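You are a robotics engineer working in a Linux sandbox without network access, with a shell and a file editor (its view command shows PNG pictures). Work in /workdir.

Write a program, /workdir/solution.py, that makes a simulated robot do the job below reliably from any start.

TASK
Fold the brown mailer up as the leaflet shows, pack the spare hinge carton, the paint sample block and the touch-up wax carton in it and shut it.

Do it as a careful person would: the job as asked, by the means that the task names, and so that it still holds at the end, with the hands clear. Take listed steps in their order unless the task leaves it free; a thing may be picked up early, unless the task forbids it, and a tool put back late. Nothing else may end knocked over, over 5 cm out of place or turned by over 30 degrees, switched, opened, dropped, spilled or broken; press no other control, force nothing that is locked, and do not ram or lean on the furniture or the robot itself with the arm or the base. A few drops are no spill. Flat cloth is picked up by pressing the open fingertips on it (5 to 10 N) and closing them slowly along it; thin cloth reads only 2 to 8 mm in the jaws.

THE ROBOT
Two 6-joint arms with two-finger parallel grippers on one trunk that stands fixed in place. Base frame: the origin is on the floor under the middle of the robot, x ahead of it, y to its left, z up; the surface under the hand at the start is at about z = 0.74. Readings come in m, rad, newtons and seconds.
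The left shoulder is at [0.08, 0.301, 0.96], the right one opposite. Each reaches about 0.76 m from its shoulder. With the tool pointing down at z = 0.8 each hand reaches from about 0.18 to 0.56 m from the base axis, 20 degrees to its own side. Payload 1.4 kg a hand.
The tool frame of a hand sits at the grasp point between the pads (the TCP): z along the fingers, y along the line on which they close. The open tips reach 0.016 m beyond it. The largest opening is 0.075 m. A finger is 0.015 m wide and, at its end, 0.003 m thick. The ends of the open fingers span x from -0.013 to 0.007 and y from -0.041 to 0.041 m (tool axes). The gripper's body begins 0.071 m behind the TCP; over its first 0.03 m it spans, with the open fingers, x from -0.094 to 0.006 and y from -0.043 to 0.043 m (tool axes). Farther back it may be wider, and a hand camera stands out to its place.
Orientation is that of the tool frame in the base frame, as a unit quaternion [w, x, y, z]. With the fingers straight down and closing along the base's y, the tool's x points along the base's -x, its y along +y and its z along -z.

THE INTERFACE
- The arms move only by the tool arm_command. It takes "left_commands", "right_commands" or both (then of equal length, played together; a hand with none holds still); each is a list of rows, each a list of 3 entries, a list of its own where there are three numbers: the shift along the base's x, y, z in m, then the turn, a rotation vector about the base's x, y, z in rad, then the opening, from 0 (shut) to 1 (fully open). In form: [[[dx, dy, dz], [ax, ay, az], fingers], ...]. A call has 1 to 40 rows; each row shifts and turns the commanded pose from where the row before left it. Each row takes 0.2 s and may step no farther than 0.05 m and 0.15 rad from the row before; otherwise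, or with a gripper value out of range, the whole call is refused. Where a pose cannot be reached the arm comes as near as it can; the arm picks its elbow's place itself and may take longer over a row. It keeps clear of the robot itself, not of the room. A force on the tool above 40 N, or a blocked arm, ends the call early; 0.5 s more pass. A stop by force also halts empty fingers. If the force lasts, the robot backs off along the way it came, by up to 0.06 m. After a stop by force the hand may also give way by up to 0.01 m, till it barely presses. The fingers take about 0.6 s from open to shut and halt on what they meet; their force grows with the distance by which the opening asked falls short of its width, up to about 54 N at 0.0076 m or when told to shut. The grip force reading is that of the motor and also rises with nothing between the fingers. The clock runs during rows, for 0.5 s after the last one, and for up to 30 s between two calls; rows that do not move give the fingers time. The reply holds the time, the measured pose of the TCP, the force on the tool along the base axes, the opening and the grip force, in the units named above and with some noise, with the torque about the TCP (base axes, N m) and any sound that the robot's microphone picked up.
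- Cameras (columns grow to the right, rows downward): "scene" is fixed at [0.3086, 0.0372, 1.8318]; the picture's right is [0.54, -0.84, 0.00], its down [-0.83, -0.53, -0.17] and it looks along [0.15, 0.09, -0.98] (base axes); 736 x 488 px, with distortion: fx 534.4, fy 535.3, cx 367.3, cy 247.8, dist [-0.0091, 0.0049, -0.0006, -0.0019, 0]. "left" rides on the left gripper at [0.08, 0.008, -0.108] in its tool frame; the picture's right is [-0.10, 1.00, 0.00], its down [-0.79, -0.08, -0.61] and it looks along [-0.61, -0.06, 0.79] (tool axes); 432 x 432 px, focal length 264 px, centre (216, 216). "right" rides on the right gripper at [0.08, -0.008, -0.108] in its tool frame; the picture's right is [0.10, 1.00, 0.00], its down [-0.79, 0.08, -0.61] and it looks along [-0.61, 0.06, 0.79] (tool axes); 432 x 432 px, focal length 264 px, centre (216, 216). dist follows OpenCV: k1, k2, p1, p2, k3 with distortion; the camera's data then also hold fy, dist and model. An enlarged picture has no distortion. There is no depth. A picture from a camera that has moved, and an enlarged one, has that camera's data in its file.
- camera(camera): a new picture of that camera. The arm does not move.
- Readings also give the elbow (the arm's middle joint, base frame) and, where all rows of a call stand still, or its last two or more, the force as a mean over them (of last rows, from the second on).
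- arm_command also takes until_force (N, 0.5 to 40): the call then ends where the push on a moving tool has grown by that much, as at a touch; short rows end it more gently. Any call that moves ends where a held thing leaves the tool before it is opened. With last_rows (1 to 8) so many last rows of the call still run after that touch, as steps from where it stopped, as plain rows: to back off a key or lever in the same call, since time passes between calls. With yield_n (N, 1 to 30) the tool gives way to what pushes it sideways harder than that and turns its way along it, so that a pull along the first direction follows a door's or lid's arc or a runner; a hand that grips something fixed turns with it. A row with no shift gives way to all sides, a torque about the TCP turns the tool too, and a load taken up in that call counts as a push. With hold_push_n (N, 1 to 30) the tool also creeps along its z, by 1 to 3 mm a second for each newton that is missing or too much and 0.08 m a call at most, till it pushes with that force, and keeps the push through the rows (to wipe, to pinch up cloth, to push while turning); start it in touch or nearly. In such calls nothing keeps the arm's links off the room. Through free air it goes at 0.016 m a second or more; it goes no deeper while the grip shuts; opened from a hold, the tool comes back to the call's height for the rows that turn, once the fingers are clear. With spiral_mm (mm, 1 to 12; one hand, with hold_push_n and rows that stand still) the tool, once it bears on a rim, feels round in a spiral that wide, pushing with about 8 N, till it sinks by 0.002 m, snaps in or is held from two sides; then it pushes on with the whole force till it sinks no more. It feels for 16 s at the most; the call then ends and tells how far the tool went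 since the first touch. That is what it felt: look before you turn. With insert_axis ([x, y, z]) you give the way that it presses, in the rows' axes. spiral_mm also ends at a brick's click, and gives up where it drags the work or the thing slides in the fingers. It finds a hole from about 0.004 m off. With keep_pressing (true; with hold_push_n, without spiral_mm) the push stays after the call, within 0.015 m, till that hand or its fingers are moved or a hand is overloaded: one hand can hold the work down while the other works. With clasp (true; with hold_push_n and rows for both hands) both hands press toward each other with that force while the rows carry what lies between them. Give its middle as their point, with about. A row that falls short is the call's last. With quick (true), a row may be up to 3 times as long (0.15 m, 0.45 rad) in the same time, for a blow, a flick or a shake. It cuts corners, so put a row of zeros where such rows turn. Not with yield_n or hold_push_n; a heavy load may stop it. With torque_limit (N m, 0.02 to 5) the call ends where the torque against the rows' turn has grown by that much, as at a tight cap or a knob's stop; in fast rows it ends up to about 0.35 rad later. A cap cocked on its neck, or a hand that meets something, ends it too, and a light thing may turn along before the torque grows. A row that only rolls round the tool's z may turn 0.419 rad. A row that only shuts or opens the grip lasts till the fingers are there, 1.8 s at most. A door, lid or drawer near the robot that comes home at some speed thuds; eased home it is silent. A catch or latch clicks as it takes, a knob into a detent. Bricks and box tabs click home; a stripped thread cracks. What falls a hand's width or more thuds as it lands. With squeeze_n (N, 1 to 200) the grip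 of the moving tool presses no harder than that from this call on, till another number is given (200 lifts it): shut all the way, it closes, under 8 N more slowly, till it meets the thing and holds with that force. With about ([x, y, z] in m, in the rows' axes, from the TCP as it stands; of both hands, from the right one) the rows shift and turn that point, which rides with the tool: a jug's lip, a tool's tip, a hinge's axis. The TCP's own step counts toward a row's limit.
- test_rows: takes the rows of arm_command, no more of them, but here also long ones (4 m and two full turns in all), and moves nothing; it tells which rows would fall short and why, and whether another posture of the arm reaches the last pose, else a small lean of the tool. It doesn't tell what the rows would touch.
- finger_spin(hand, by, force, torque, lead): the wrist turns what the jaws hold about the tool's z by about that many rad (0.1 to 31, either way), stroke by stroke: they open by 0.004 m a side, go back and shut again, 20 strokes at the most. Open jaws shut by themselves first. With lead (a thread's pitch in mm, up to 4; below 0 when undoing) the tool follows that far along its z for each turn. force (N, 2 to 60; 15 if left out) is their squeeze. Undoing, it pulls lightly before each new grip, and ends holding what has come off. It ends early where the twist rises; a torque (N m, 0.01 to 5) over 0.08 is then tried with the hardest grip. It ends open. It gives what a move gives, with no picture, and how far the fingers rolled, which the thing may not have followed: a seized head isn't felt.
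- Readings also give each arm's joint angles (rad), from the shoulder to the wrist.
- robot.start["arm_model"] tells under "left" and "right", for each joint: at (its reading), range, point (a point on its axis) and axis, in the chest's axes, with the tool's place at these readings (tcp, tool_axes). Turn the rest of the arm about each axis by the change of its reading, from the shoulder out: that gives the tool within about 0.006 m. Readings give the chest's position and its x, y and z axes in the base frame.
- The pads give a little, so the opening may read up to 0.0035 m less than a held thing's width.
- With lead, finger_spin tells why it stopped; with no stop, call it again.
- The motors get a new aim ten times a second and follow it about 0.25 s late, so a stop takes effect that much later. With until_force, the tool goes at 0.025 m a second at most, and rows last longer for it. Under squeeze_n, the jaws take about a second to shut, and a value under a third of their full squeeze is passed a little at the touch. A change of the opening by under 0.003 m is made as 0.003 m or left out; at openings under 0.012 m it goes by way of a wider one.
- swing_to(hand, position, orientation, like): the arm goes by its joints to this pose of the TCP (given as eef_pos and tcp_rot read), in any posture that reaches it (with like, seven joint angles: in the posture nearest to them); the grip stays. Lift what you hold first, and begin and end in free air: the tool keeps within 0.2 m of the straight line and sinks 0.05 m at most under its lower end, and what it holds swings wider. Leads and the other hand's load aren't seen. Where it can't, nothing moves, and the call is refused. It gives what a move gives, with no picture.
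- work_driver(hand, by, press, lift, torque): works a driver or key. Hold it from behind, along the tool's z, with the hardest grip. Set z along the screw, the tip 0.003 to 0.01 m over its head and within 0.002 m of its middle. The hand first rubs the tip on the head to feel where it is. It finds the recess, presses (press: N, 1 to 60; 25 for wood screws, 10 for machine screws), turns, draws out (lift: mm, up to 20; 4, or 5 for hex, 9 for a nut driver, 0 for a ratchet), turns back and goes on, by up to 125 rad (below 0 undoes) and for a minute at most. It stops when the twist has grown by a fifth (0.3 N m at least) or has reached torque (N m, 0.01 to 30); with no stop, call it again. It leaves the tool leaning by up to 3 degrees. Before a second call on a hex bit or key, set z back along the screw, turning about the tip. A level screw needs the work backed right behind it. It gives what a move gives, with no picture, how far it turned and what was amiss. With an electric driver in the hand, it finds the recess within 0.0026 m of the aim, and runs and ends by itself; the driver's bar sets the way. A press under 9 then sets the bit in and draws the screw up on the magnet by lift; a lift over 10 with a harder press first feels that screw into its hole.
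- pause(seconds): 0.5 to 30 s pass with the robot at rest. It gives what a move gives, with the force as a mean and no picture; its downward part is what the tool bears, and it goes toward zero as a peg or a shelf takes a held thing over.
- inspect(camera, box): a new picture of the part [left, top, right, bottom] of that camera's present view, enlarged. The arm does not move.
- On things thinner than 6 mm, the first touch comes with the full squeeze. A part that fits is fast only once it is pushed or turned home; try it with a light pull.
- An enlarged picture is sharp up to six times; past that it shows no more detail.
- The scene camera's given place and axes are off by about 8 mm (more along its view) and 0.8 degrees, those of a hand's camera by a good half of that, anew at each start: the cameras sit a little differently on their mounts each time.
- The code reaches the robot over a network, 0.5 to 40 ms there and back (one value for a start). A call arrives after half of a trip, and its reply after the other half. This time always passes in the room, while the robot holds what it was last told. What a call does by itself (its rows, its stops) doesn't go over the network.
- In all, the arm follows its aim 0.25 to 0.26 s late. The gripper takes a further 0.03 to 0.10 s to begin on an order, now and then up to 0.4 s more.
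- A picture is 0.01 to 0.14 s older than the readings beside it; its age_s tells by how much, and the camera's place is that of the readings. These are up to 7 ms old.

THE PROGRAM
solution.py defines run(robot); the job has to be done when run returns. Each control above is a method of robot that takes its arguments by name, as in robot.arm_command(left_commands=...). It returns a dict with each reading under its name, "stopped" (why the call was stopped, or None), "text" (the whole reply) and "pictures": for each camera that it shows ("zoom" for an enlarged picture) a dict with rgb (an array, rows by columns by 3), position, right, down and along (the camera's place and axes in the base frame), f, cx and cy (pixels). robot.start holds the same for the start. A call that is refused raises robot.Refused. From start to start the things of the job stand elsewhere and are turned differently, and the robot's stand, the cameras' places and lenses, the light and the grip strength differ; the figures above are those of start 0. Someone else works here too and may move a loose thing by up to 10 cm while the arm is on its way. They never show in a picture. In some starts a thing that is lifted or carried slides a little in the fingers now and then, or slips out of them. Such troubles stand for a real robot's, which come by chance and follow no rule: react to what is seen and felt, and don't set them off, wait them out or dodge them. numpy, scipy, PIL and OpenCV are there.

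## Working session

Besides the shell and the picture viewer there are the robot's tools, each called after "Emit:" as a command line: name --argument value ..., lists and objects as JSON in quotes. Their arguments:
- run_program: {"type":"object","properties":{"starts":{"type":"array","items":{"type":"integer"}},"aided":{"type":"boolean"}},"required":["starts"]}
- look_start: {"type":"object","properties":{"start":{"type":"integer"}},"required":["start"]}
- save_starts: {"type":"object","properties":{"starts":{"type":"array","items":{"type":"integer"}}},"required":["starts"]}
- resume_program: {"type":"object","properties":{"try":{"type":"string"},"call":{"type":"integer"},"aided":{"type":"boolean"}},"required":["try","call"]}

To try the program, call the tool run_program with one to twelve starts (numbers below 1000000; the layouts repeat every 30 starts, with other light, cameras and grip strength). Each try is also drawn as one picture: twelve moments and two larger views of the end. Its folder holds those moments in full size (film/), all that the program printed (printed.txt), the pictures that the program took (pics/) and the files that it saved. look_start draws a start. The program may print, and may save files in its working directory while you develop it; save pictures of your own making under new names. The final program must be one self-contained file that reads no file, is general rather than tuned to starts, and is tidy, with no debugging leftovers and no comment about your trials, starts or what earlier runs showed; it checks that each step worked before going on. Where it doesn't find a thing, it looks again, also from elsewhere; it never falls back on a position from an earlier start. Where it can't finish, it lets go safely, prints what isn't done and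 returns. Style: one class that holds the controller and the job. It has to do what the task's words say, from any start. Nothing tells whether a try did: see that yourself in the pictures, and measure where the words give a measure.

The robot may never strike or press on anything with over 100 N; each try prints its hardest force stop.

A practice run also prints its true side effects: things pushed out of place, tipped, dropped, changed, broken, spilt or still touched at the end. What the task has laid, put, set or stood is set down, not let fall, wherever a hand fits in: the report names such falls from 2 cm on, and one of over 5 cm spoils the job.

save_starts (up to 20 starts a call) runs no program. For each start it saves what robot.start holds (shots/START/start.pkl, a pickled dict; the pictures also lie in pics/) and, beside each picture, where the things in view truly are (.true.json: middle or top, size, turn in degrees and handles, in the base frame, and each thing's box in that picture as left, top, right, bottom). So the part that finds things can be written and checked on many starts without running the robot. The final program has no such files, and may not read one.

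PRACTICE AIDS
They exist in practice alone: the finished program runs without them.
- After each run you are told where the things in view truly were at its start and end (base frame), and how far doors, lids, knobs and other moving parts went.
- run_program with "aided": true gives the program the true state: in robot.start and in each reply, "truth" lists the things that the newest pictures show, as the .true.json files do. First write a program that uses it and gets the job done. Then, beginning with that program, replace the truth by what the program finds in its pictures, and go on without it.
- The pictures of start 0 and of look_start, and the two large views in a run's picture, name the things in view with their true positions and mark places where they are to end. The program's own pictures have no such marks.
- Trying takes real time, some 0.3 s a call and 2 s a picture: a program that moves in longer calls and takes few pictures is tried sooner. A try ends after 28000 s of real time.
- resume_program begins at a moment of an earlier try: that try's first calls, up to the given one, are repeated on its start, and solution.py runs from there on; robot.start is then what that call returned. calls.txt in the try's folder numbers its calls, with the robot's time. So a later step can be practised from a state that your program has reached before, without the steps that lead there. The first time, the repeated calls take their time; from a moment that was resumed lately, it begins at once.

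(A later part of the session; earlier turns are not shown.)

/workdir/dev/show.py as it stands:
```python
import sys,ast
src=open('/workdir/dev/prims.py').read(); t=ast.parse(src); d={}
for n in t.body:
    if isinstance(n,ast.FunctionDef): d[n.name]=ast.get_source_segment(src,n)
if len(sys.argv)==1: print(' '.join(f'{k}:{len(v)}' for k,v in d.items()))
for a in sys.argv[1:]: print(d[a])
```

```bash
cd /workdir; cat dev/dry.py dev/geo.py dev/vis.py dev/cal2.py dev/m1.py dev/mont.py
```

```text
"""dry.py [start] [time]: runs solution.py on a fake robot (kinematics and clearance only)"""
import sys,pickle,json,numpy as np,os,io,contextlib
sys.path.insert(0,'/workdir'); sys.path.insert(0,'/workdir/dev'); os.makedirs('/tmp/dry',exist_ok=True); os.chdir('/tmp/dry')
import solution as S, geo
from scipy.spatial import cKDTree
from scipy.spatial.transform import Rotation as Rot
st=int(sys.argv[1]) if len(sys.argv)>1 else 16
class Fake:
    Refused=RuntimeError
    def __init__(s):
        s.start=pickle.load(open(f'/workdir/shots/{st}/start.pkl','rb'))
        s.start['truth']=json.load(open(f'/workdir/shots/{st}/pics/000_scene.true.json'))['things']
        s.start['time']=float(sys.argv[2]) if len(sys.argv)>2 else 0
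        s.r=dict(s.start); s.r.pop('truth'); s.r.pop('pictures')
        if s.start['time']: s.start['truth']=[]
    def arm_command(s,**kw):
        s.r=dict(s.r)
        for h in('left','right'):
            rows=kw.get(h+'_commands')
            if not rows: continue
            n=len(rows)
            b=S.BOT; g=b.goal[h]
            s.r[h+'_eef_pos']=list(g.p-0.016*g.R[:,2]); q=Rot.from_matrix(g.R).as_quat(); s.r[h+'_tcp_rot']=[q[3],*q[:3]]
        s.r['time']+=0.2*n+0.5
        return s.r
    def camera(s,camera): return dict(pictures={camera:s.start['pictures'][camera]})
    def inspect(s,camera,box): return dict(pictures={'zoom':s.start['pictures'][camera]})
    def pause(s,seconds): return s.r
o=S.Rob.__init__
def init(s,r): o(s,r); S.BOT=s; s.check=check
def check(b,qs,log):
    ab=lambda n:''.join(w[0] for w in n.split()).upper()
    ang={ab(n):t['now'] for n,t in b.T.items() if 'now' in t}; ang.update(b.mem.get('ang',{}))
    F=geo.frames(ang); U,V,P=S.boxframe(b); B=np.stack([U,V,S.Z],1); hit={}
    skip=b.mem.get('skip','').split()
    n=len(next(iter(qs.values())))
    for i in range(n):
        C={h:geo.cloud(b.A[h],*(qs[h][i] if h in qs else (b.q[h],b.g[h]))) for h in b.A}
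        for h in qs:
            for k,X in C[h].items():
                Y=(X-P(0,0,0))@B
                if k!='tip' and Y[:,2].min()<0.004: hit[h[0],k,'table']=min(hit.get((h[0],k,'table'),(9,)),(Y[:,2].min(),i))
                for pn in geo.PAN:
                    if pn in skip or (k=='tip' and pn=='B'): continue
                    d=geo.dist(pn,F,Y).min()
                    if d<0.007: hit[h[0],k,pn]=min(hit.get((h[0],k,pn),(9,)),(max(d,0),i))
        d=cKDTree(np.concatenate(list(C['left'].values()))).query(np.concatenate(list(C['right'].values())),distance_upper_bound=0.03)[0].min()
        if d<0.03: hit['l','r','']=min(hit.get(('l','r',''),(9,)),(d,i))
    if hit: print('IK~',log or sys._getframe(2).f_code.co_name+':%d'%sys._getframe(2).f_lineno,' '.join(f'{h}.{k}/{p}={d*1000:.0f}@{i+1}' for (h,k,p),(d,i) in hit.items()),'of',n)
S.Rob.__init__=init
buf=io.StringIO()
with contextlib.redirect_stdout(buf): S.run(Fake())
L=buf.getvalue().splitlines(); print(len(L),'lines;',*[l for l in L if l.startswith(('IK','halt'))],'| last: '+str([l[:12] for l in L[-2:]]),sep='\n')
"""card panels and hand shapes for offline clearance checks"""
import numpy as np
from scipy.spatial.transform import Rotation as Rot
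from scipy.spatial import cKDTree
def _p(name,parent,hinge,out,pts): return name,(parent,np.array(hinge)/1e3,np.array(out,float),np.array(pts)/1e3)
PAN=dict([_p('B',None,(0,0),(0,1),[(-103,-61.5),(103,-61.5),(103,61.5),(-103,61.5)]),
 _p('FW','B',(0,-61.5),(0,-1),[(-100,-61.5),(100,-61.5),(100,-126),(-100,-126)]),
 _p('BW','B',(0,61.5),(0,1),[(-100,61.5),(100,61.5),(100,126.3),(-100,126.3)]),
 _p('L','BW',(0,126.3),(0,1),[(-92,126.3),(92,126.3),(92,246.1),(-92,246.1)]),
 _p('TF','L',(0,246.1),(0,1),[(-87,246.1),(87,246.1),(87,285),(82,298),(69,303),(-69,303),(-82,298),(-87,285)])])
for n,s in(('L',-1),('R',1)):
    m=lambda pts,t=1:[(s*a,t*b) for a,b in pts]
    ear=[(100,124.5),(132,122.5),(157,109),(157,68),(154,64.8),(100,64.5)]
    PAN.update([_p(n+'FE','FW',(s*100,0),(s,0),m(ear,-1)),_p(n+'BE','BW',(s*100,0),(s,0),m(ear)),
     _p(n+'LW','L',(s*92,0),(s,0),m([(92,238),(147,219),(147,178),(136,158),(122,142),(107,131),(92,128)])),
     _p(n+'OW','B',(s*103.2,0),(s,0),m([(103.2,-62.8),(168.2,-62.8),(168.2,62.8),(103.2,62.8)])),
     _p(n+'WT',n+'OW',(s*168.2,0),(s,0),m([(168.2,-59.5),(175.2,-59.5),(175.2,59.5),(168.2,59.5)])),
     _p(n+'IW',n+'WT',(s*175.2,0),(s,0),m([(175.2,-59.5),(237.7,-56.5),(237.7,56.5),(175.2,59.5)]))])
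def frames(ang):
    F={}
    for n,(par,h,o,pts) in PAN.items():
        if par is None: F[n]=(np.eye(3),np.array([0,0,0.0015])); continue
        R0,t0=F[par]; ax=np.cross([*o,0],[0,0,1]); Q=Rot.from_rotvec(ax*np.radians(ang.get(n,0))).as_matrix(); h=np.array([*h,0])
        F[n]=(R0@Q,t0+R0@(h-Q@h))
    return F
def dist(n,F,X):
    R,t=F[n]; Y=(X-t)@R; P=PAN[n][3]; a=P; b=np.roll(P,-1,0); e=b-a
    d=Y[:,None,:2]-a; k=np.clip((d*e).sum(-1)/(e*e).sum(-1),0,1); de=np.linalg.norm(d-k[...,None]*e,axis=-1).min(1)
    cr=e[:,0]*d[...,1]-e[:,1]*d[...,0]; ins=(cr>=0).all(1)|(cr<=0).all(1)
    return np.hypot(np.where(ins,0,de),Y[:,2])-0.0015
def cyl(a,b,r,st=0.007):
    a,b=np.array(a,float),np.array(b,float); L=np.linalg.norm(b-a); z=(b-a)/L; x=np.cross(z,[0.3,0.5,0.8]); x/=np.linalg.norm(x); y=np.cross(z,x)
    th=np.linspace(0,2*np.pi,max(4,int(2*np.pi*r/st)),endpoint=False)
    return (a+np.linspace(0,L,int(L/st)+2)[:,None,None]*z+r*(np.cos(th)[:,None]*x+np.sin(th)[:,None]*y)).reshape(-1,3)
def hand(w):
    H={'tip':[],'fing':[],'plate':[]}
    for t in np.arange(0,0.0871,0.003):
        x0=max(-0.094,-0.007-max(0,t-0.005)*1.05); th=min(0.024,0.003+0.268*t)
        for sg in(-1,1):
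            for x,k in((0.006,'fing'),(x0,'plate'),((x0+0.006)/2,'fing')):
                for y in(w/2,w/2+th): H['tip' if t<0.01 else k].append((x,sg*y,0.016-t))
    Y=max(0.045,w/2+0.024)
    g=np.array([(x,y,z) for x in np.linspace(-0.094,0.006,15) for y in np.linspace(-Y,Y,15) for z in np.linspace(-0.101,-0.071,5)])
    H['body']=g[(np.abs(g[:,0]+0.044)>0.049)|(np.abs(g[:,1])>Y-1e-6)|(g[:,2]>-0.072)]
    H['motor']=cyl((-0.044,0,-0.1),(-0.044,0,-0.2),0.029)
    H['cam']=np.r_[cyl((0.074,0,-0.12),(0.102,0,-0.12),0.016),cyl((-0.015,0,-0.12),(0.074,0,-0.12),0.005)]
    return {k:np.array(v) for k,v in H.items()}
_H={}
def cloud(A,q,g):
    p,R,P,Ax=A.fk(q); w=round(g*0.075,3)
    if w not in _H: _H[w]=hand(w)
    C={k:p+v@R.T for k,v in _H[w].items()}
    C['wrist']=np.r_[cyl(P[4],P[4]+0.053*Ax[4],0.03),cyl(P[3]-0.035*Ax[3],P[3]+0.035*Ax[3],0.031),cyl(P[4]+0.02*Ax[4],P[3],0.025)]
    C['arm']=cyl(P[3],P[3]+0.6*(P[2]-P[3]),0.028,0.012)
    return C
"""offline helpers for the vision part"""
import pickle,glob,time,sys,numpy as np,cv2
from PIL import Image,ImageDraw
np.set_printoptions(precision=2,suppress=True,linewidth=200)
def load(parts=('sight',)):
    ns={}; exec(compile(open('/workdir/src/head.py').read()+'\nclass V:\n'+''.join(open(f'/workdir/src/{p}.py').read() for p in parts),'src','exec'),ns)
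    v=ns['V'].__new__(ns['V']); v.cut_pieces(); return v,ns
TN={'front':'front wall','back':'back wall','lid':'lid','flap':'tuck flap'}
for s,w in(('-','left'),('+','right')):
    for a,b in(('front ear','front ear'),('back ear','back ear'),('wing','lid wing'),('outer','outer wall'),('top','wall top'),('inner','inner wall')): TN[a+s]=w+' '+b
def true_box(T,NAMES):
    m=T['brown mailer']
    return np.array([*m['centre'][:2],0,m['yaw'],0,0]+[T.get(TN[n],{'now':0})['now'] for n in NAMES[1:]],float)
def draw(view,f,k=2,text=''):
    im=Image.fromarray(np.clip(view.rgb*1.25,0,255).astype(np.uint8)); im=im.resize((int(im.width*k),int(im.height*k)),Image.LANCZOS); d=ImageDraw.Draw(im)
    if f is not None:
        for p,g in zip(f.lines.pixels,f.gain): d.line([*(p[0]*k),*((p[0]+0.6*(p[1]-p[0]))*k)],fill=(0,255,0) if g>0.4 else (255,0,0) if g<-0.4 else (0,120,255))
    d.text((3,3),text,fill=(255,255,0)); return im
def sheet(ims,cols,out='/tmp/a.png'):
    w=max(i.width for i in ims); h=max(i.height for i in ims); W=Image.new('RGB',(w*cols,h*-(-len(ims)//cols)))
    for i,im in enumerate(ims): W.paste(im,(i%cols*w,i//cols*h))
    W.save(out)
from vis import *
sys.path.insert(0,'/workdir/dev'); import lib
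v,ns=load(); out=pickle.load(open('/tmp/cal.pkl','rb')); rotvec=ns['rotvec']
def skew(a): return np.cross(np.eye(3),a)
def data(st):
    m,log=pickle.load(open(f'/workdir/runs/114_start{st}/log.pkl','rb')); A={h:lib.Arm(m[h]) for h in('left','right')}; D=[]; prev={}
    c=np.array(log[-1]['T']['brown mailer']['centre'])
    for i,eye,axes,sc,n,ng,S,E,*_ in out[st]:
        e=log[i]; h=e['cam']
        if h=='zoom': continue
        q=np.array(e['r'][h+'_joint angles'])[A[h].idx]; dq=q-prev.get(h,q); prev[h]=q
        if sc<45: continue
        vw=v.prepare(e['pic']); y=np.r_[eye-vw.eye,rotvec(axes@vw.axes.T)]
        p,R,P,Ax=A[h].fk(q); J=np.r_[np.cross(Ax,vw.eye-P).T,Ax.T]
        C=E@np.linalg.inv(S)@E.T
        tcp=np.array(e['r'][h+'_eef_pos']); Rr=lib.qm(e['r'][h+'_tcp_rot'])
        g=lambda x:np.cross(Ax,x-P)@[0,0,-9.81]
        tau=np.array([g(p+R@[-0.04,0,-0.09]),g(P[3])*(np.arange(6)<3),g(P[2])*(np.arange(6)<2),g(p+R@[0.08,0,-0.11])])
        M=np.zeros((6,6)); M[:3,:3]=R; M[3:,3:]=R
        B=np.zeros((6,3)); B[0,0]=B[1,1]=1; B[:3,2]=np.cross([0,0,1],vw.eye-c); B[5,2]=1
        T=np.eye(6); T[:3,3:]=-skew(tcp+0.016*Rr[:,2]-vw.eye)
        T[:3,3:]=np.array([np.cross(a,tcp+0.016*Rr[:,2]-vw.eye) for a in np.eye(3)]).T
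        D.append(dict(h=h,q=q,dq=dq,y=y,J=J,C=C,tau=tau,M=M,B=B,T=T,fk=np.r_[tcp-p,rotvec(Rr@R.T)],i=i,st=st))
    return D
ALL=sum((data(s) for s in(3,7,16)),[]); pickle.dump(ALL,open('/tmp/all.pkl','wb'))
print('read vs model fk mm/deg',np.abs([d['fk'] for d in ALL]).max(0)*([1000]*3+[57.3]*3))
for st in(3,7,16):
  for h in('left','right'):
    D=[d for d in ALL if d['st']==st and d['h']==h]; t=np.array([d['T']@d['y'] for d in D])*([1000]*3+[57.3]*3)
    print(st,h,'tip err mean',t.mean(0),'sd',t.std(0))
def solve(feat,prior,verbose=False,noise=(0.0005,0.002)):
    cols={}; rows=[]
    for d in ALL:
        f={('b',d['st'],d['h'],j):d['J'][:,j] for j in range(6)}
        f.update({('m' if j<3 else 'mr',d['st'],d['h'],j):d['M'][:,j] for j in range(6)}); f.update({('box',d['st'],j):d['B'][:,j]*(1,1,10)[j] for j in range(3)})
        f.update(feat(d)); rows.append(f)
        for k in f: cols.setdefault(k,len(cols))
    sg=np.array([prior[k[0]] for k in cols]); H=np.diag(1/sg**2); g=np.zeros(len(cols)); As=[]
    for d,f in zip(ALL,rows):
        A=np.zeros((6,len(cols)))
        for k,x in f.items(): A[:,cols[k]]=x
        W=np.linalg.inv(d['C']+np.diag([noise[0]**2]*3+[noise[1]**2]*3)); H+=A.T@W@A; g+=A.T@W@d['y']; As.append(A)
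    x=np.linalg.solve(H,g); res=np.array([d['T']@(d['y']-A@x) for d,A in zip(ALL,As)])*([1000]*3+[57.3]*3)
    print('resid sd',res.std(0),'max',np.abs(res).max(0))
    for d,A in zip(ALL,As): d['res']=d['y']-A@x
    if verbose:
        G={}
        for k,i in cols.items(): G.setdefault(k[:-1],[]).append(x[i]*1000)
        for k,a in G.items(): print(k,np.array(a))
P={'b':0.02,'m':0.004,'mr':0.01,'box':0.0005,'g':0.1,'s':0.02,'d':0.02,'gs':0.1}
if __name__=='__main__':
    solve(lambda d:{},P)
    G=lambda d:{('g',j):d['J'][:,j]*(d['tau'][0]*0.8+d['tau'][1]*0.7+d['tau'][2]*0.8)[j] for j in range(6)}
    solve(G,P)
    S=lambda d:{('s',j):d['J'][:,j]*np.tanh((d['tau'][0]*0.8+d['tau'][1]*0.7+d['tau'][2]*0.8)[j]/0.05) for j in range(6)}
    Dr=lambda d:{('d',j):d['J'][:,j]*np.sign(d['dq'][j]) for j in range(6)}
    solve(lambda d:{**G(d),**S(d)},P); solve(lambda d:{**G(d),**S(d),**Dr(d)},P,True)
def main(robot):
    b=Rob(robot); U,V,P=boxframe(b); rng=np.random.default_rng(1); log=[]; c=P(0,0.04,0)
    def shot(r,c):
        log.append({'cam':c,'pic':r['pictures'][c],'r':{k:v for k,v in r.items() if k not in('pictures','text')},'T':dict(b.T)})
    shot(robot.start,'scene'); shot(robot.start,'left'); shot(robot.start,'right')
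    away(b,'right'); away(b,'left'); b.cam('scene'); shot({'pictures':{'zoom':b.zoom(c,0.36)}},'zoom')
    for h in('right','left'):
        s=1 if h=='left' else -1; n=0
        while n<22:
            az=rng.uniform(0,2*np.pi); d=np.array([np.cos(az),np.sin(az),0]); la=rng.uniform(0,60); ax=rng.uniform(0,2*np.pi)
            p=np.array([rng.uniform(0.3,0.55),s*rng.uniform(-0.08,0.25),rng.uniform(0.79,0.92)]); R=lean(d,la,[np.cos(ax),np.sin(ax),0])
            q,e=b.A[h].ik(p-TIP*R[:,2],R,b.q[h]); A=b.A[h]
            if e>0.001 or np.minimum(q-A.rng[:,0],A.rng[:,1]-q).min()<0.15 or np.abs(q-b.q[h]).max()>1.6: continue
            cam=p+R@[0.088,0,-0.136]; al=R@[-0.79*-0.35-0.61,0,0.79+0.61*0.35]
            if al[2]>-0.5 or cam[0]<0.23 or cam[2]<0.85 or (p+R@[-0.094,0,-0.09])[2]<0.80 or s*(p-0.15*R[:,2])[1]<-0.05: continue
            hit=cam+al*(0.74-cam[2])/al[2]
            if np.linalg.norm(hit-c)>0.14: continue
            path=[A.fk(b.q[h]+k*(q-b.q[h]))[:2] for k in np.linspace(0,1,8)]
            if any(x[2]<0.80 or (x+Q@[0.088,0,-0.12])[0]<0.22 or (x+Q@[-0.094,0,-0.075])[2]<0.79 for x,Q in path[1:]): continue
            n+=1; swing(b,h,p,R,0 if n%4 else 1); b.play(**{h:W(n=2)}); shot(dict(b.r,pictures={h:b.cam(h)}),h)
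        away(b,h)
    shot({'pictures':{'zoom':b.zoom(c,0.36)}},'zoom')
    pickle.dump((robot.start['arm_model'],log),open('log.pkl','wb'))
import sys,glob
from PIL import Image,ImageDraw
# mont.py run pattern [cols] [width] [first] [last]
run=sorted(glob.glob('/workdir/runs/%03d_*'%int(sys.argv[1].split('_')[0])+(sys.argv[1].split('_')[1] if '_' in sys.argv[1] else '')))[0]
pats=sys.argv[2].split(',')
fs=sorted(f for p in pats for f in glob.glob(f'{run}/pics/*{p}*.png') if not f.split('/')[-1].startswith('000'))
cols=int(sys.argv[3]) if len(sys.argv)>3 else 3
w=int(sys.argv[4]) if len(sys.argv)>4 else 480
if len(sys.argv)>5: fs=fs[int(sys.argv[5]):int(sys.argv[6]) if len(sys.argv)>6 else None]
ims=[Image.open(f).convert('RGB') for f in fs]
ims=[im.crop(((im.width-im.height)//2,0,(im.width+im.height)//2,im.height)) if 'zoom' in f else im for im,f in zip(ims,fs)]
ims=[im.resize((w,w*im.height//im.width),Image.LANCZOS) for im in ims]
h=max(im.height for im in ims)
W=Image.new('RGB',(w*cols,h*((len(ims)+cols-1)//cols)))
for i,(im,f) in enumerate(zip(ims,fs)):
    im=im.point(lambda v:min(255,int(255*(v/200)**0.85)))
    ImageDraw.Draw(im).text((3,3),f.split('/')[-1][:-4],fill=(255,255,0)); W.paste(im,((i%cols)*w,(i//cols)*h))
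W.save('/tmp/a.png'); print(len(fs),W.size)
```

```bash
cd /workdir; python3 dev/show.py other natural slant press rise polar edge_lift arc sweep unfold under away swing carry hold_in ear att side_under trim prebend back_up hold_front leave_in snd ang roll5 support corner home compliance track lock roll6 drop flank pack spread leave_front flap wing track2 shut3
```

```text
def other(h): return 'left' if h=='right' else 'right'
def natural(h,d):
    """tool x square to d, on the robot's side"""
    x=np.cross(Z,d); return x if x[0]<0 else -x
def slant(h,d,a,psi=None):
    x=natural(h,d); psi=np.clip(a-55,0,20) if psi is None else psi
    return rv(np.cross(d,x)*D(psi))@lean(d,a,x)
def press(b,h,p,R,f,up=0.03,side=np.zeros(3)):
    b.play(**{h:[W(p+up*Z,R,0)]},v=0.04,w=0.14)
    b.play(**{h:[W(p),W(F=-f*Z+side,n=3)]},v=0.015,log='hold')
def rise(b,h,dz=0.04,d=np.zeros(3)):
    p=b.goal[h].p
    b.play(**{h:[W(n=3),W(p+dz*Z),W(p+dz*Z+d)]},v=0.03)
def polar(d,a):
    c,s=np.cos(D(a)),np.sin(D(a)); return c*d+s*Z,c*Z-s*d
def edge_lift(b,h,H,d,L,N,top,tau,la=12,ti=-15,ya=-12,v=0.003):
    x=natural(h,d); c=-x
    R=rv(np.cross(c,-d)*D(ya))@rv(np.cross(c,-Z)*D(ti))@lean(d,la,x)
    o=R@np.array([-0.006 if ti>0 else 0.004,0.0375*np.sign(R[:,1]@d),0])
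    Q=lambda p,F=(0,0,0),n=None: W(p-o,R,1,F=F,n=n)
    b.play(**{h:[Q(H+(L+0.018)*d+0.04*Z)]},v=0.04,w=0.14)
    b.play(**{h:[Q(H+(L+0.016)*d),W(F=-3*Z,n=3)]},v=0.012,hold=3)
    z0=(b.tip(h)-b.goal[h].p)[2]; H=H+z0*Z
    b.play(**{h:[Q(H+L*d,-2.5*Z-3*d,4),W(F=-N*d-2.5*Z,n=4),W(F=-N*d-2.5*Z,n=2),Q(H+L*d+0.002*Z,-N*d,2)]},v=0.005,log='in z0=%.1f'%(z0*1000))
    for a0,a1 in((0,top/3),(top/3,2*top/3),(2*top/3,top)):
        ws=[]
        for al in np.linspace(a0,a1,4)[1:]:
            r,t=polar(d,al); ws.append(Q(H+0.004*Z+L*r,-N*r+tau/L*min(1,al/18)*t))
        b.play(**{h:ws},v=v,hold=1,log='a%d'%a1)
    p=b.goal[h].p
    b.play(**{h:[W(n=4),W(p+0.02*d),W(p+(0.035+L*(1-np.cos(D(top))))*d+0.01*Z)]},v=0.02,hold=1,log='off')
def arc(h,H,d,path,tau,N=0):
    """path: (angle, radius, lean)"""
    ws=[]
    for (a0,r0,l0),(a1,r1,l1) in zip(path,path[1:]):
        for k in np.linspace(0,1,int(abs(a1-a0)//12)+3)[1:]:
            a,rad=a0+k*(a1-a0),r0+k*(r1-r0); r,t=polar(d,a); T=tau/rad*min(1,a/18)
            ws.append(W(H+rad*r-0.004*t,slant(h,d,l0+k*(l1-l0)),0,F=T*t-(N+(0.8*T if r1<r0-0.01 else 0))*r))
    return ws
def sweep(b,h,H,d,path,tau,N=0,v=0.012,log='sweep',hold=2):
    b.play(**{h:arc(h,H,d,path,tau,N)},v=v,hold=hold,log=log)
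def unfold(h,H,d,r,l0,l1):
    ws=[]
    for k in np.linspace(0,1,7):
        a=138-k*62; e,t=polar(d,a)
        ws.append(W(H+r*e-0.004*t,slant(h,d,l0+k*(l1-l0)),0,F=0.3/r*max(0,(a-85)/55)*t,n=3))
    return ws+[W(H+r*Z+0.06*d,n=4)]
def under(b,h,H,d,L,la=55,deep=0.013):
    R=slant(h,d,la)
    b.play(**{h:[W(H+(L+0.02)*d+0.04*Z,R,0)]},v=0.04,w=0.14)
    b.play(**{h:[W(H+(L+0.02)*d+0.003*Z),W(F=-2*Z,n=2),W(H+(L-deep)*d+0.003*Z,F=-2*Z-1.5*d)]},v=0.01,hold=1,log='under')
def away(b,h,y=0.33):
    s=1 if h=='left' else -1
    p=b.goal[h].p
    b.play(**{h:[W(n=2),W([p[0],p[1],max(p[2],0.86)]),W([0.36,s*y,0.90],DOWN)]},v=0.04,w=0.14)
def swing(b,h,p,R,g=None):
    A=b.A[h]; q0=b.q[h]
    sols=[A.ik(np.array(p)-TIP*R[:,2],R,np.r_[q0[:5],r]) for r in(q0[5],1.5,-1.5)]
    q,e=min(sols,key=lambda x:round(x[1],3))
    if e>0.003: print('IKswing',h,e,q,p); raise Halt()
    n=int(np.abs(q-q0).max()/0.3)+1; ws=[]
    for k in np.arange(1,n+1)/n:
        a,Rk=A.fk(q0+k*(q-q0))[:2]; ws.append(W(a+TIP*Rk[:,2],Rk,g))
    b.play(**{h:ws},v=0.04,w=0.14)
def carry(b,h,to,yaw,sx,u0=0.045,la=10):
    U,V,P=boxframe(b); c=P(0,0,0); a=(yaw-b.T['brown mailer']['yaw']+180)%360-180
    s=-1 if h=='left' else 1
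    R=lean(-V,6,sx*U); p=P(s*u0,-0.066,0.042)
    swing(b,h,p+0.07*Z,R,0.5)
    b.play(**{h:[W(p),W(g=0,n=6)]},v=0.015,squeeze_n=15,log='pinch')
    to=np.array([*to,0.74])
    b.play(**{h:[W(c+k*(to-c)+rv(Z*D(a*k))@(p-c),rv(Z*D(a*k))@R) for k in np.linspace(0,1,7)[1:]]},v=0.015,w=0.08,hold=2,log='carried')
    p=b.goal[h].p
    b.play(**{h:[W(g=0.5,n=4),W(p+0.07*Z)]},v=0.02,log='free')
def hold_in(b,h,u=-0.03,v=-0.012,f=15):
    U,V,P=boxframe(b); s=1 if h=='left' else -1
    R=att(-s*U,9,20); p=P(s*u,v,0.003)
    swing(b,h,p-0.036*V+0.1*Z,R,0)
    Fi=track(b,h,[W(p+0.025*Z-0.009*V),W(p+0.006*Z-0.002*V,n=3)],v=0.02,S=[U,V])
    b.play(**{h:[W(p,F=Fi-3*Z,n=2),W(F=Fi-f*Z,n=3)]},v=0.02,log='hold')
def ear(b,h,sv,z=0.022,rad=0.036,dwell=3):
    U,V,P=boxframe(b); s=-1 if h=='left' else 1; d=s*U; n=-sv*V
    name='LR'[s>0]+'FB'[sv>0]+'E'; I=np.interp; T0=0.07/rad
    show=[h+(' back' if sv>0 else ' front')+' ear',('back' if sv>0 else 'front')+' wall'] if sv>0 else None
    def Q(a,T,gap=0):
        c,k=np.cos(D(a)),np.sin(D(a)); r=c*d+k*n; t=c*n-k*d
        H=P(s*0.100,sv*I(a,[90,170],[0.0635,0.066]),z)
        R=att(d,I(a,[0,75,110,170],[45,40,38,10]),I(a,[0,45,90,120],[0,15,38,52]))@rv(Z*s*D(I(a,[0,60,110,140],[20,38,38,20]))) if sv>0 else att(d,I(a,[0,75,110,150],[35,40,40,36]),I(a,[0,45,110,160],[28,25,2,-10]))@rv(Z*s*D(I(a,[0,45,90,150],[72,65,42,58])))
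        return W(H+I(a,[100,150],[rad,0.042])*r-(0.0015+gap)*t-corner(R,t),R,0,F=T*t)
    w=Q(-12,0,0.02); expect(b,name)
    b.play(**{h:[W(w.p+0.06*d+0.08*Z,w.R,0),W(w.p+0.05*d+0.01*Z),w]},v=0.03,w=0.14)
    Fi=track(b,h,[Q(a,T0*min(1,(a+12)/25)) for a in list(range(-12,143,14))+([146] if sv>0 else [156,170,175])],fmax=4,gain=0.5)
    if sv>0: b.take(b.robot.pause(seconds=10)); b.cam(h); print(b.angles())
    b.play(**{h:[Q(145,1.8),Q(130,1.2),Q(110,0.6),Q(90,0),Q(80,0,0.008)]},v=0.008,hold=1,log='earback')
    p=b.goal[h].p
    b.play(**{h:[W(p+0.04*d+0.01*Z),W(p+0.06*d+0.08*Z-0.03*V)]},v=0.03); expect(b,'',**{name:90})
def att(d,a,back):
    """lean toward d by a, then tip the hand toward the robot by back"""
    x=natural(None,d)
    return rv(np.cross(Z,x)*D(back))@lean(d,a,x)
def side_under(b,h,v0=-0.02):
    U,V,P=boxframe(b); s=-1 if h=='left' else 1; d=s*U; o=other(h)
    R=lean(-V,6,-d); p=P(-s*0.04,-0.071,0.042)
    swing(b,o,p+0.07*Z,R,0.6)
    b.play(**{o:[W(p),W(g=0,n=6)]},v=0.015,squeeze_n=15,log='pinch')
    b.play(**{o:[W(P(-s*0.04,-0.0615,0.042)),W(P(-s*0.04,-0.058,0.075))]},v=0.01,hold=2,log='up')
    under(b,h,P(s*0.1032,v0,0),d,0.1345,deep=0.02)
    b.play(**{o:[W(P(-s*0.04,-0.0615,0.046)),W(P(-s*0.04,-0.0615,0.042),lean(V,6,-d),F=-4*Z,n=4)]},v=0.015,hold=1,log='down')
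    b.play(**{o:[W(g=0.5,n=4),W(p+0.07*Z)]},v=0.015,log='open')
    hold_in(b,o,f=18)
def trim(b,h,dirs,k=0.8):
    e=b.tip(h)-b.goal[h].p
    for t in dirs: b.off[h]=b.off[h]-k*(e@t)*t
def prebend(b,h,v0=-0.015):
    U,V,P=boxframe(b); s=-1 if h=='left' else 1; d=s*U
    H=P(s*0.1032,v0,0.0015)
    def Q(a,T,off=0.004):
        r,t=polar(d,a); return W(H+0.112*r-off*t,att(d,55,a/9),0,F=T*t)
    b.play(**{h:[Q(a,2*min(1,a/18)) for a in range(6,91,12)]},v=0.012,hold=2,log='wall90')
    b.play(**{h:[Q(70,1),Q(50,0),Q(40,0,0.012)]},v=0.012,hold=2,log='back')
def back_up(b,h):
    U,V,P=boxframe(b); s=-1 if h=='left' else 1; d=s*U
    R=att(d,50,0)@rv(Z*s*D(38)); o=corner(R,-V)
    Q=lambda v,F=0,u=0.082,z=0.032: W(P(s*u,v,z)-o,R,0,F=-F*V)
    b.play(**{h:[Q(0.0,u=0.2,z=0.07),Q(0.10,u=0.19,z=0.04),Q(0.10)]},v=0.03,w=0.14)
    track(b,h,[Q(0.08),Q(0.07,1),Q(0.063,2),Q(0.059,2.5),Q(0.057,2.5)],fmax=4.5,gain=0.5); print('wallup',b.angles())
    b.play(**{h:[Q(0.063,0.5),Q(0.077)]},v=0.003)
    b.play(**{h:[Q(0.10),Q(0.10,u=0.19,z=0.04),Q(0.0,u=0.2,z=0.07)]},v=0.03,log='walloff')
def hold_front(b,h,f=12,u=0.062):
    U,V,P=boxframe(b); s=-1 if h=='left' else 1; d=s*U
    R=rv(U*D(4))@lean(d,48,d); p=P(s*0.052,-0.0625,0.045)
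    swing(b,h,p+0.06*Z,R,0.6)
    Fi=track(b,h,[W(p+0.035*Z)],v=0.02)
    b.play(**{h:[W(p,F=Fi),W(g=0,F=Fi,n=6),W(F=Fi-f*Z,n=3)]},v=0.015,squeeze_n=35,log='hold')
def leave_in(b,h):
    U,V,P=boxframe(b); p=b.goal[h].p
    b.play(**{h:[W(n=3),W(p+0.025*Z-0.009*V),W(p-0.036*V+0.1*Z)]},v=0.02)
def snd(r):
    x=[l for l in r['text'].splitlines() if 'sound' in l or 'click' in l or 'hear' in l]
    if x: print(x,[k for k in r if 'sound' in k or 'hear' in k])
def ang(b,s,h='right'): print(s,'[%.1f]'%b.r['time'],*['%s=%.1f'%(k,b.T.get(n,{'now':0})['now'])+('' if n in b.seen else '?') for k,n in(('O',h+' outer wall'),('T',h+' wall top'),('I',h+' inner wall'),('FW','front wall'),('BW','back wall'),('FE',h+' front ear'),('BE',h+' back ear'))],'t',b.T['brown mailer']['tilt'],b.force(h).round().astype(int),'w%.1f'%(1000*b.r[h+'_gripper_width']),np.round(1000*(b.tip(h)-b.goal[h].p)).astype(int))
def roll5(b,h,a0=39,v0=-0.005,back=20,w=0.05,fresh=False):
    U,V,P=boxframe(b); s=-1 if h=='left' else 1; d=s*U
    H=P(s*0.1032,v0,0.0015); T=P(s*0.1015,v0,0.067)
    def Q(H,a,rad,la,bk,T,N=0):
        r,t=polar(d,a); R=att(d,la,bk); y=R[:,1]*np.sign(R[:,1]@d)
        return W(H+rad*r-0.004*t+y*w/2,R,w/0.075,F=T*t-N*r)
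    def G(uo,z,w,la,F=(0,0,0)):
        R=att(d,la,back); y=R[:,1]*np.sign(R[:,1]@d)
        return W(P(s*uo,v0,z)-y*w/2,R,w/0.075,F=F)
    if fresh:
        def Q0(a,la,bk,T,w):
            r,t=polar(d,a); R=att(d,la,bk); y=R[:,1]*np.sign(R[:,1]@d)
            return W(H+0.112*r-0.004*t+y*w/2,R,w/0.075,F=T*t)
        b.play(**{h:[Q0(a,55-a/6,a/6,2*min(1,a/18),w*np.clip((a-15)/45,0,1)) for a in range(6,61,6)]},v=0.012,hold=1); ang(b,'wall60',h); a0=60
        b.play(**{h:[Q(H,a,0.112,45,10,2,N=1.0*(a-a0)/30) for a in np.linspace(a0,90,4)]},v=0.012,hold=1)
    else:
        q=Q(H,a0-4,0.112,45,10,0)
        swing(b,h,q.p+0.05*d+0.08*Z,q.R,q.g)
        b.play(**{h:[W(q.p+0.05*d,q.R,q.g),q]},v=0.02)
        b.play(**{h:[Q(H,a,0.112,45,10,2*(a-a0)/45,N=1.0*(a-a0)/45) for a in np.linspace(a0,90,7)]},v=0.012,hold=2)
    ang(b,'wall90',h)
    b.play(**{h:[Q(T,a,0.044,45-(a-90)/5,10+(a-90)*(back-10)/70,2+(a-90)/30) for a in range(100,161,10)]},v=0.008,hold=2); ang(b,'over',h)
    b.play(**{h:[G(0.105,0.055,0.048,28,-4*d-2*Z),G(0.105,0.055,0.042,15,-3*d-4*Z),G(0.105,0.05,0.04,5,-3*d-5*Z)]},v=0.005,w=0.06,hold=2); ang(b,'down',h)
    snd(b.play(**{h:[G(0.105,0.035,0.037,0,-2*d-6*Z)]},v=0.003,hold=2)); ang(b,'down2',h)
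def support(R,t): return max((R@[x,y,0])@t for x in(-0.007,0.006) for y in(-0.003,0.003))
def corner(R,t):
    C=np.array([R@[x,y,0] for x in(-0.007,0.006) for y in(-0.003,0.003)]); w=np.exp((C@t)/0.001)
    return w@C/w.sum()
def home(b,h):
    U,V,P=boxframe(b); s=-1 if h=='left' else 1
    b.play(**{h:[W(P(s*0.2,-0.07,0.14),att(s*U,10,10))]},v=0.04,w=0.14)
def compliance(b,h):
    q=b.q[h]; p,R,P,Ax=b.A[h].fk(q); J=np.cross(Ax,p+TIP*R[:,2]-P).T
    return J@np.diag(1/KP)@J.T
def track(b,h,ws,fmax=6,S=np.eye(3),Fi=None,gain=0.7,v=0.01,show=None,**kw):
    """follows ws, one call each, learning the load"""
    Fi=np.zeros(3) if Fi is None else Fi; S=np.array(S).T
    for w in ws:
        F=w.F+Fi; n=np.linalg.norm(F[:2])
        F[:2]*=min(1,fmax/max(n,1e-6)); F[2]=w.F[2]+np.clip(Fi[2],-4,5); Fi=F-w.F
        snd(b.play(**{h:W(w.p,w.R,w.g,F,w.n)},v=v,**kw))
        e=b.goal[h].p-b.tip(h)
        if np.linalg.norm(S.T@e)>0.02: print('blocked',e,b.angles()); raise Halt()
        if show: print('  ',np.round(-1000*e).astype(int),F.round(1),*['%.0f'%b.T.get(k,{'now':0})['now'] for k in show])
        Fi=Fi+gain*S@np.linalg.solve(S.T@compliance(b,h)@S,S.T@e)
    return Fi
def lock(b,h):
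    U,V,P=boxframe(b); s=-1 if h=='left' else 1; d=s*U
    def G(z,w,la,F=(0,0,0),back=20,v0=-0.005,n=None,g=None):
        R=att(d,la,back); y=R[:,1]*np.sign(R[:,1]@d)
        return W(P(s*(0.105+(0.066-z)*np.tan(D(-la))),v0,z)-y*w/2,R,w/0.075 if g is None else g,F=F,n=n)
    leave_in(b,other(h)); away(b,other(h))
    b.play(**{h:[G(0.025,0.038,-8,-3*Z,n=5),G(0.018,0.036,-14,-2*Z,n=5)]},hold=1,squeeze_n=200); ang(b,'lean',h)
    b.play(**{h:[G(0.018,0.028,-12,n=3),G(0.018,0.02,-8,n=3),G(0.018,0.014,-4,n=3),G(0.018,0.01,0,n=4,g=0)]},hold=3); ang(b,'hard',h)
    b.play(**{h:[W(g=0,F=-8*Z,n=4)]},hold=10,squeeze_n=5); ang(b,'soft',h)
    b.play(**{h:[W(n=3),W(g=0.5,n=4),W(P(s*0.1,-0.03,0.1))]},v=0.02,squeeze_n=200); ang(b,'free',h)
    U,V,P=boxframe(b)
    Rr=att(d,55,22); o=0.018*Rr[:,2]+0.008*Z
    b.play(**{h:W(P(s*0.097,-0.012,0.09)+o,Rr,0)})
    track(b,h,[W(P(s*0.097,-0.012,0.08)+o,Rr),W(P(s*0.097,-0.012,0.074)+o,Rr)],S=[U,V])
    b.mem['at']={h:-0.018}
    for f in(8,20):
        snd(b.play(**{h:[W(P(s*0.097,-0.012,0.068)+o,F=-f*Z,n=4)]},hold=2)); ang(b,'tip%d'%f,h)
    b.play(**{h:[W(n=4),W(P(s*0.097,-0.012,0.1)+o)]},v=0.015); ang(b,'off',h); b.mem['at']={}
def roll6(b,h,v0=-0.005,back=20):
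    U,V,P=boxframe(b); s=-1 if h=='left' else 1; d=s*U; I=np.interp
    T=P(s*0.1015,v0,0.067)
    def Q(H,a,rad,la,bk,T,w):
        r,t=polar(d,a); R=att(d,la,bk); y=R[:,1]*np.sign(R[:,1]@d)
        return W(H+rad*r-0.004*t+y*w/2,R,w/0.075,F=T*t)
    def G(uo,z,w,la,F=(0,0,0)):
        R=att(d,la,back); y=R[:,1]*np.sign(R[:,1]@d)
        return W(P(s*uo,v0,z)-y*w/2,R,w/0.075,F=F)
    b.play(**{h:[Q(T,a,0.044,45-(a-90)/5,10+(a-90)*(back-10)/70,2+(a-90)/30,I(a,[90,140],[0.05,0.07])) for a in range(100,161,10)]},v=0.008,hold=2); ang(b,'over',h)
    b.play(**{h:[G(0.12,0.045,0.066,26,-3*d-3*Z),G(0.112,0.045,0.054,15,-3*d-4*Z),G(0.105,0.045,0.042,5,-2*d-5*Z)]},v=0.005,w=0.06,hold=2); ang(b,'down',h)
    snd(b.play(**{h:[G(0.105,0.035,0.037,0,-2*d-6*Z)]},v=0.003,hold=2)); ang(b,'down2',h)
def drop(b,h):
    U,V,P=boxframe(b); s=-1 if h=='left' else 1; d=s*U
    snd(b.play(**{h:[W(g=0,F=-8*Z,n=4)]},hold=2,squeeze_n=5)); ang(b,'soft',h)
    snd(b.play(**{h:[W(g=0,F=-14*Z,n=4)]},hold=2,squeeze_n=5)); ang(b,'soft',h)
    snd(b.play(**{h:[W(g=0,F=-22*Z,n=4)]},hold=2,squeeze_n=5)); ang(b,'soft',h)
    b.play(**{h:[W(g=0.4,F=-8*Z,n=3),W(n=3),W(P(s*0.1,-0.03,0.1))]},v=0.02,squeeze_n=200); ang(b,'free',h)
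def flank(b,h):
    U,V,P=boxframe(b); s=-1 if h=='left' else 1; d=s*U
    Rr=att(d,55,22); o=0.018*Rr[:,2]+0.008*Z
    b.play(**{h:W(P(s*0.097,-0.012,0.09)+o,Rr,0)})
    track(b,h,[W(P(s*0.097,-0.012,0.08)+o,Rr),W(P(s*0.097,-0.012,0.074)+o,Rr)],S=[U,V])
    b.mem['at']={h:-0.018}
    for f in(8,20):
        snd(b.play(**{h:[W(P(s*0.097,-0.012,0.068)+o,F=-f*Z,n=4)]},hold=2)); ang(b,'tip%d'%f,h)
    b.play(**{h:[W(n=4),W(P(s*0.097,-0.012,0.1)+o)]},v=0.015); ang(b,'off',h); b.mem['at']={}
def pack(b,h,name,u,back=23,off=0.02):
    t=b.T[name]; a=D(t['yaw']); x=np.array([np.cos(a),np.sin(a),0]); base=np.array([0.08,0.3 if h=='left' else -0.3,0])
    c=np.array(t['centre'][:2]+[0.746]); w=t['size'][1]
    if x@(base-c)<0: x=-x
    back=18; R=lean(x,back,x); c=c+off*x
    swing(b,h,c+0.10*Z,R,1)
    track(b,h,[W(c+0.03*Z)],v=0.02)
    b.play(**{h:[W(c),W(g=0,n=6)]},v=0.01,squeeze_n=8,hold=3,log='grip')
    b.play(**{h:[W(c+0.10*Z)]},v=0.02,log='up')
    U,V,P=boxframe(b); R=lean(-V,back,-V); p=P(u,-off,0.009)
    swing(b,h,P(-0.22 if h=='left' else 0.22,-0.05,0.11),R); b.play(**{h:W(p+0.09*Z-0.02*V)},v=0.03)
    Fi=track(b,h,[W(p+0.07*Z),W(p+0.015*Z)],v=0.02); b.cam(h)
    b.play(**{h:[W(p,F=Fi-Z),W(g=(w+0.008)/0.075,F=Fi-Z,n=4)]},v=0.008,hold=1,log='put')
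    b.play(**{h:[W(p+0.03*Z),W(p+0.10*Z-0.02*V)]},v=0.02); b.cam(h); b.play(**{h:W(P(-0.22 if h=='left' else 0.22,-0.05,0.11))},v=0.04); print(b.T[name]['centre'],b.T[name]['yaw'])
def spread(b,h):
    U,V,P=boxframe(b); R=lean(-V,23,-V); p=P(0,-0.003,0.009)
    b.play(**{h:W(p+0.09*Z-0.02*V,R,0)},v=0.04)
    Fi=track(b,h,[W(p+0.03*Z)],v=0.02)
    b.play(**{h:[W(p,F=Fi)]+[W(g=g,F=Fi,n=1) for g in np.linspace(0.1,0.66,8)]+[W(g=0.5,F=Fi,n=2),W(p+0.10*Z-0.01*V)]},v=0.015,log='spread'); b.cam(h)
def leave_front(b,h):
    p=b.goal[h].p; b.play(**{h:[W(n=3),W(g=0.5,n=4),W(p+0.06*Z)]},v=0.02)
def flap(b,h,top=82,back=58,rad=0.036):
    U,V,P=boxframe(b); s=-1 if h=='left' else 1; d=s*U; La=b.T['lid']['now']; I=np.interp
    H=P(s*0.03,0.0625,0.0663); R0=lean(d,27,d)
    def Q(a,l,g=None,out=0,T=0,ah=None):
        Ra=rv(U*D(a)); Rl=rv(U*D(l)); R=rv(U*D(a if ah is None else ah))@R0
        return W(H+Rl@(0.12*Z)+Ra@(rad*Z)-out*R[:,2],R,g,F=T*Rl@V)
    expect(b,'TF'); w=Q(La,La,0.9,ah=28)
    swing(b,h,w.p-0.06*V+0.05*Z,w.R,0.9); Fi=track(b,h,[W(w.p+0.05*Z-0.01*V),W(w.p+0.04*Z)],v=0.02); b.play(**{h:W(w.p,F=Fi)},v=0.02,hold=1,log='at')
    b.play(**{h:[W(g=0,n=6)]},squeeze_n=30,log='pinch'); expect(b,'TF L RLW LLW')
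    track(b,h,[Q(25+k*(top-25),La+k*(-back-La),T=4.5*min(1,4*k)) for k in np.linspace(0,1,11)[1:]],fmax=7,gain=0.5,show=['tuck flap','lid',h+' lid wing']); b.cam(h)
    b.take(b.robot.pause(seconds=10)); print(b.angles())
    b.play(**{h:[Q(75,-40,T=3),Q(62,-20,T=1)]},w=0.1,v=0.015)
    b.play(**{h:[Q(70,-8,ah=58)]},w=0.1,v=0.015,hold=2,squeeze_n=10,log='up')
    w=Q(74,-8,0.5,ah=58)
    b.play(**{h:[W(w.p,g=0.5,n=3),W(w.p-0.06*w.R[:,2])]},w=0.1,hold=1,log='off'); expect(b,'',TF=80,L=-10)
def wing(b,h,z=0.13,rad=0.046):
    U,V,P=boxframe(b); s=-1 if h=='left' else 1; d=s*U; La=b.T['lid']['now']; I=np.interp
    H=P(s*0.092,0.0625,0.0663); R=lean(d,55,-d); name='LR'[s>0]+'LW'; show=[h+' lid wing','lid']
    def G(a,g,out=0):
        Ra=rv(-s*Z*D(a)); R1=Ra@lean(d,45,d); return W(H+rv(U*D(La))@(0.078*Z+Ra@(0.028*d))-out*R1[:,2],R1,g)
    def Q(a,T,gap=0):
        c,k=np.cos(D(a)),np.sin(D(a)); r=c*d-k*V; t=-c*V-k*d; l=I(a,[45,80,140],[La,La+1,La-5])
        w=0.06 if a<90 else 0.014+rad*k
        return W(H+rv(U*D(l))@((z-0.0663)*Z+rad*r)-(0.004+gap)*t+V*(w/2+0.0015),R,w/0.075,F=T*t)
    expect(b,name); w=G(0,0.6,0.06)
    swing(b,h,w.p+0.04*d-0.05*V,w.R,0.6); b.play(**{h:[w,G(0,0.6)]},v=0.02,hold=1,log='at')
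    b.play(**{h:[W(g=0,n=6)]},squeeze_n=30,log='pinch')
    track(b,h,[G(a,0) for a in(20,40,60,75,90,100)],fmax=4,gain=0.5,show=show)
    b.play(**{h:[G(75,0),G(48,0),G(48,0.5),W(n=2),G(48,0.5,0.06)]},v=0.02,log='twisted')
    p=b.goal[h].p; b.play(**{h:W(p+0.05*d)}); w=Q(50,0,0.025); swing(b,h,w.p+0.08*d,w.R,w.g); Fi=track(b,h,[w,w],v=0.03)
    track(b,h,[Q(a,4*min(1,(a-50)/50)) for a in range(50,151,10)],Fi=Fi,fmax=6,gain=0.6,show=show)
    b.play(**{h:[W(H+rv(U*D(La))@((z-0.0663)*Z-0.037*d-0.003*V),g=0,n=5)]},squeeze_n=15,hold=2,log='pinch')
    b.play(**{h:[Q(a,0) for a in(150,120,90,75)]},v=0.015,log='back'); p=b.goal[h].p
    b.play(**{h:[W(p+0.09*d),W(p+0.12*d-0.1*V)]},v=0.03,log='off'); expect(b,'',**{name:90})
def track2(b,paths,Fi,fmax=6,gain=0.5,show=None):
    for ws in zip(*paths.values()):
        c={}
        for h,w in zip(paths,ws):
            F=w.F+Fi[h]; F[:2]*=min(1,fmax/max(np.linalg.norm(F[:2]),1e-6)); F[2]=w.F[2]+np.clip(Fi[h][2],-4,5); Fi[h]=F-w.F; c[h]=W(w.p,w.R,w.g,F,w.n)
        snd(b.play(**c,v=0.01))
        for h in c:
            e=b.goal[h].p-b.tip(h); Fi[h]=Fi[h]+gain*np.linalg.solve(compliance(b,h),e)
            print('  ',h[0],np.round(-1000*e).astype(int),c[h].F.round(1),end='')
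        print(*[' %.0f'%b.T.get(k,{'now':0})['now'] for k in show],b.T['brown mailer']['centre'][:2])
def shut3(b,h,rad=0.031,side=27,wv=0.033,top=70):
    U,V,P=boxframe(b); s=-1 if h=='left' else 1; d=s*U; o=other(h); La=b.T['lid']['now']; f0=b.T['tuck flap']['now']; I=np.interp
    H=P(s*0.025,0.0625,0.0663); R0=lean(d,side,d); show=['tuck flap','lid']
    def Q(f,T,gap=0):
        l=I(f,[86,130],[La,La+8]); ah=I(f,[86,130],[18,4]); R=rv(U*D(ah))@R0; y=rv(U*D(ah))@V
        e=rv(U*D(l))@Z; r=rv(U*D(l+f))@Z; n=np.cross(r,U); K=0.12*e+rad*r
        w=rad*np.sin(D(l+f-ah))+I(f,[100,135],[0.024,0.014])
        return W(H+K+(0.005+gap)*n+y*(w/2+0.0015),R,w/0.075,F=-T*unit(K))
    def G(l,T=3,w=wv,out=0,up=0):
        Ql=rv(U*D(l)); R=rv(U*D(min(l,55)-up))@R0
        return W(H+Ql@(0.094*Z-(wv/2-0.002)*V)-out*R[:,2],R,w/0.075,F=-T*Z)
    def A(L,T,gap=0):
        e,t=polar(-V,90-L); R=att(-d,35,0)
        return W(P(0,0.0625,0.0663)-0.035*d+0.085*e+(0.003+gap)*t-corner(R,-t),R,0,F=-T*t)
    expect(b,'TF'); w=Q(f0,0,0.02)
    swing(b,h,w.p+0.02*Z,w.R,w.g); Fi=track(b,h,[w,w],v=0.02); expect(b,'TF L RLW LLW')
    Fi=track(b,h,[Q(f,min(4,(f-f0)/10)) for f in np.linspace(f0,128,5)],Fi=Fi,fmax=5,gain=0.5,show=show)
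    Fi=track(b,h,[G(l) for l in(-5,5,15,22)],Fi=Fi,fmax=4,gain=0.4,show=show); b.cam(h)
    leave_front(b,o); home(b,o)
    Fi=track(b,h,[G(l) for l in(30,40,48,55,61,66,top,top)],Fi=Fi,fmax=3,gain=0.4,show=show); b.cam(h); print(b.angles()); La=max(60,b.T['lid']['now']); expect(b,'TF L RLW LLW',TF=120,L=La)
    w=A(La,0,0.02); swing(b,o,w.p+0.03*Z-0.02*d,w.R,0); Fi=track(b,o,[w,w]); b.play(**{o:W(A(La,2).p,F=Fi-2*Z)},v=0.01,hold=2,log='on'); b.cam(o)
    b.play(**{h:[G(top-3,0,out=0.015),G(top-3,0,out=0.04,up=10),G(top-3,0,out=0.08,up=30)]},v=0.01,log='off'); b.cam(h)
    for L,f in((76,3),(82,6),(88,8),(90,12),(90,20)):
        snd(b.play(**{o:A(L,f)},v=0.008,hold=2,log='press'))
    b.take(b.robot.pause(seconds=12)); b.cam(h)
    b.play(**{o:[W(n=4),A(90,0,0.06)]},v=0.01,hold=3,log='off'); b.cam(h)
```

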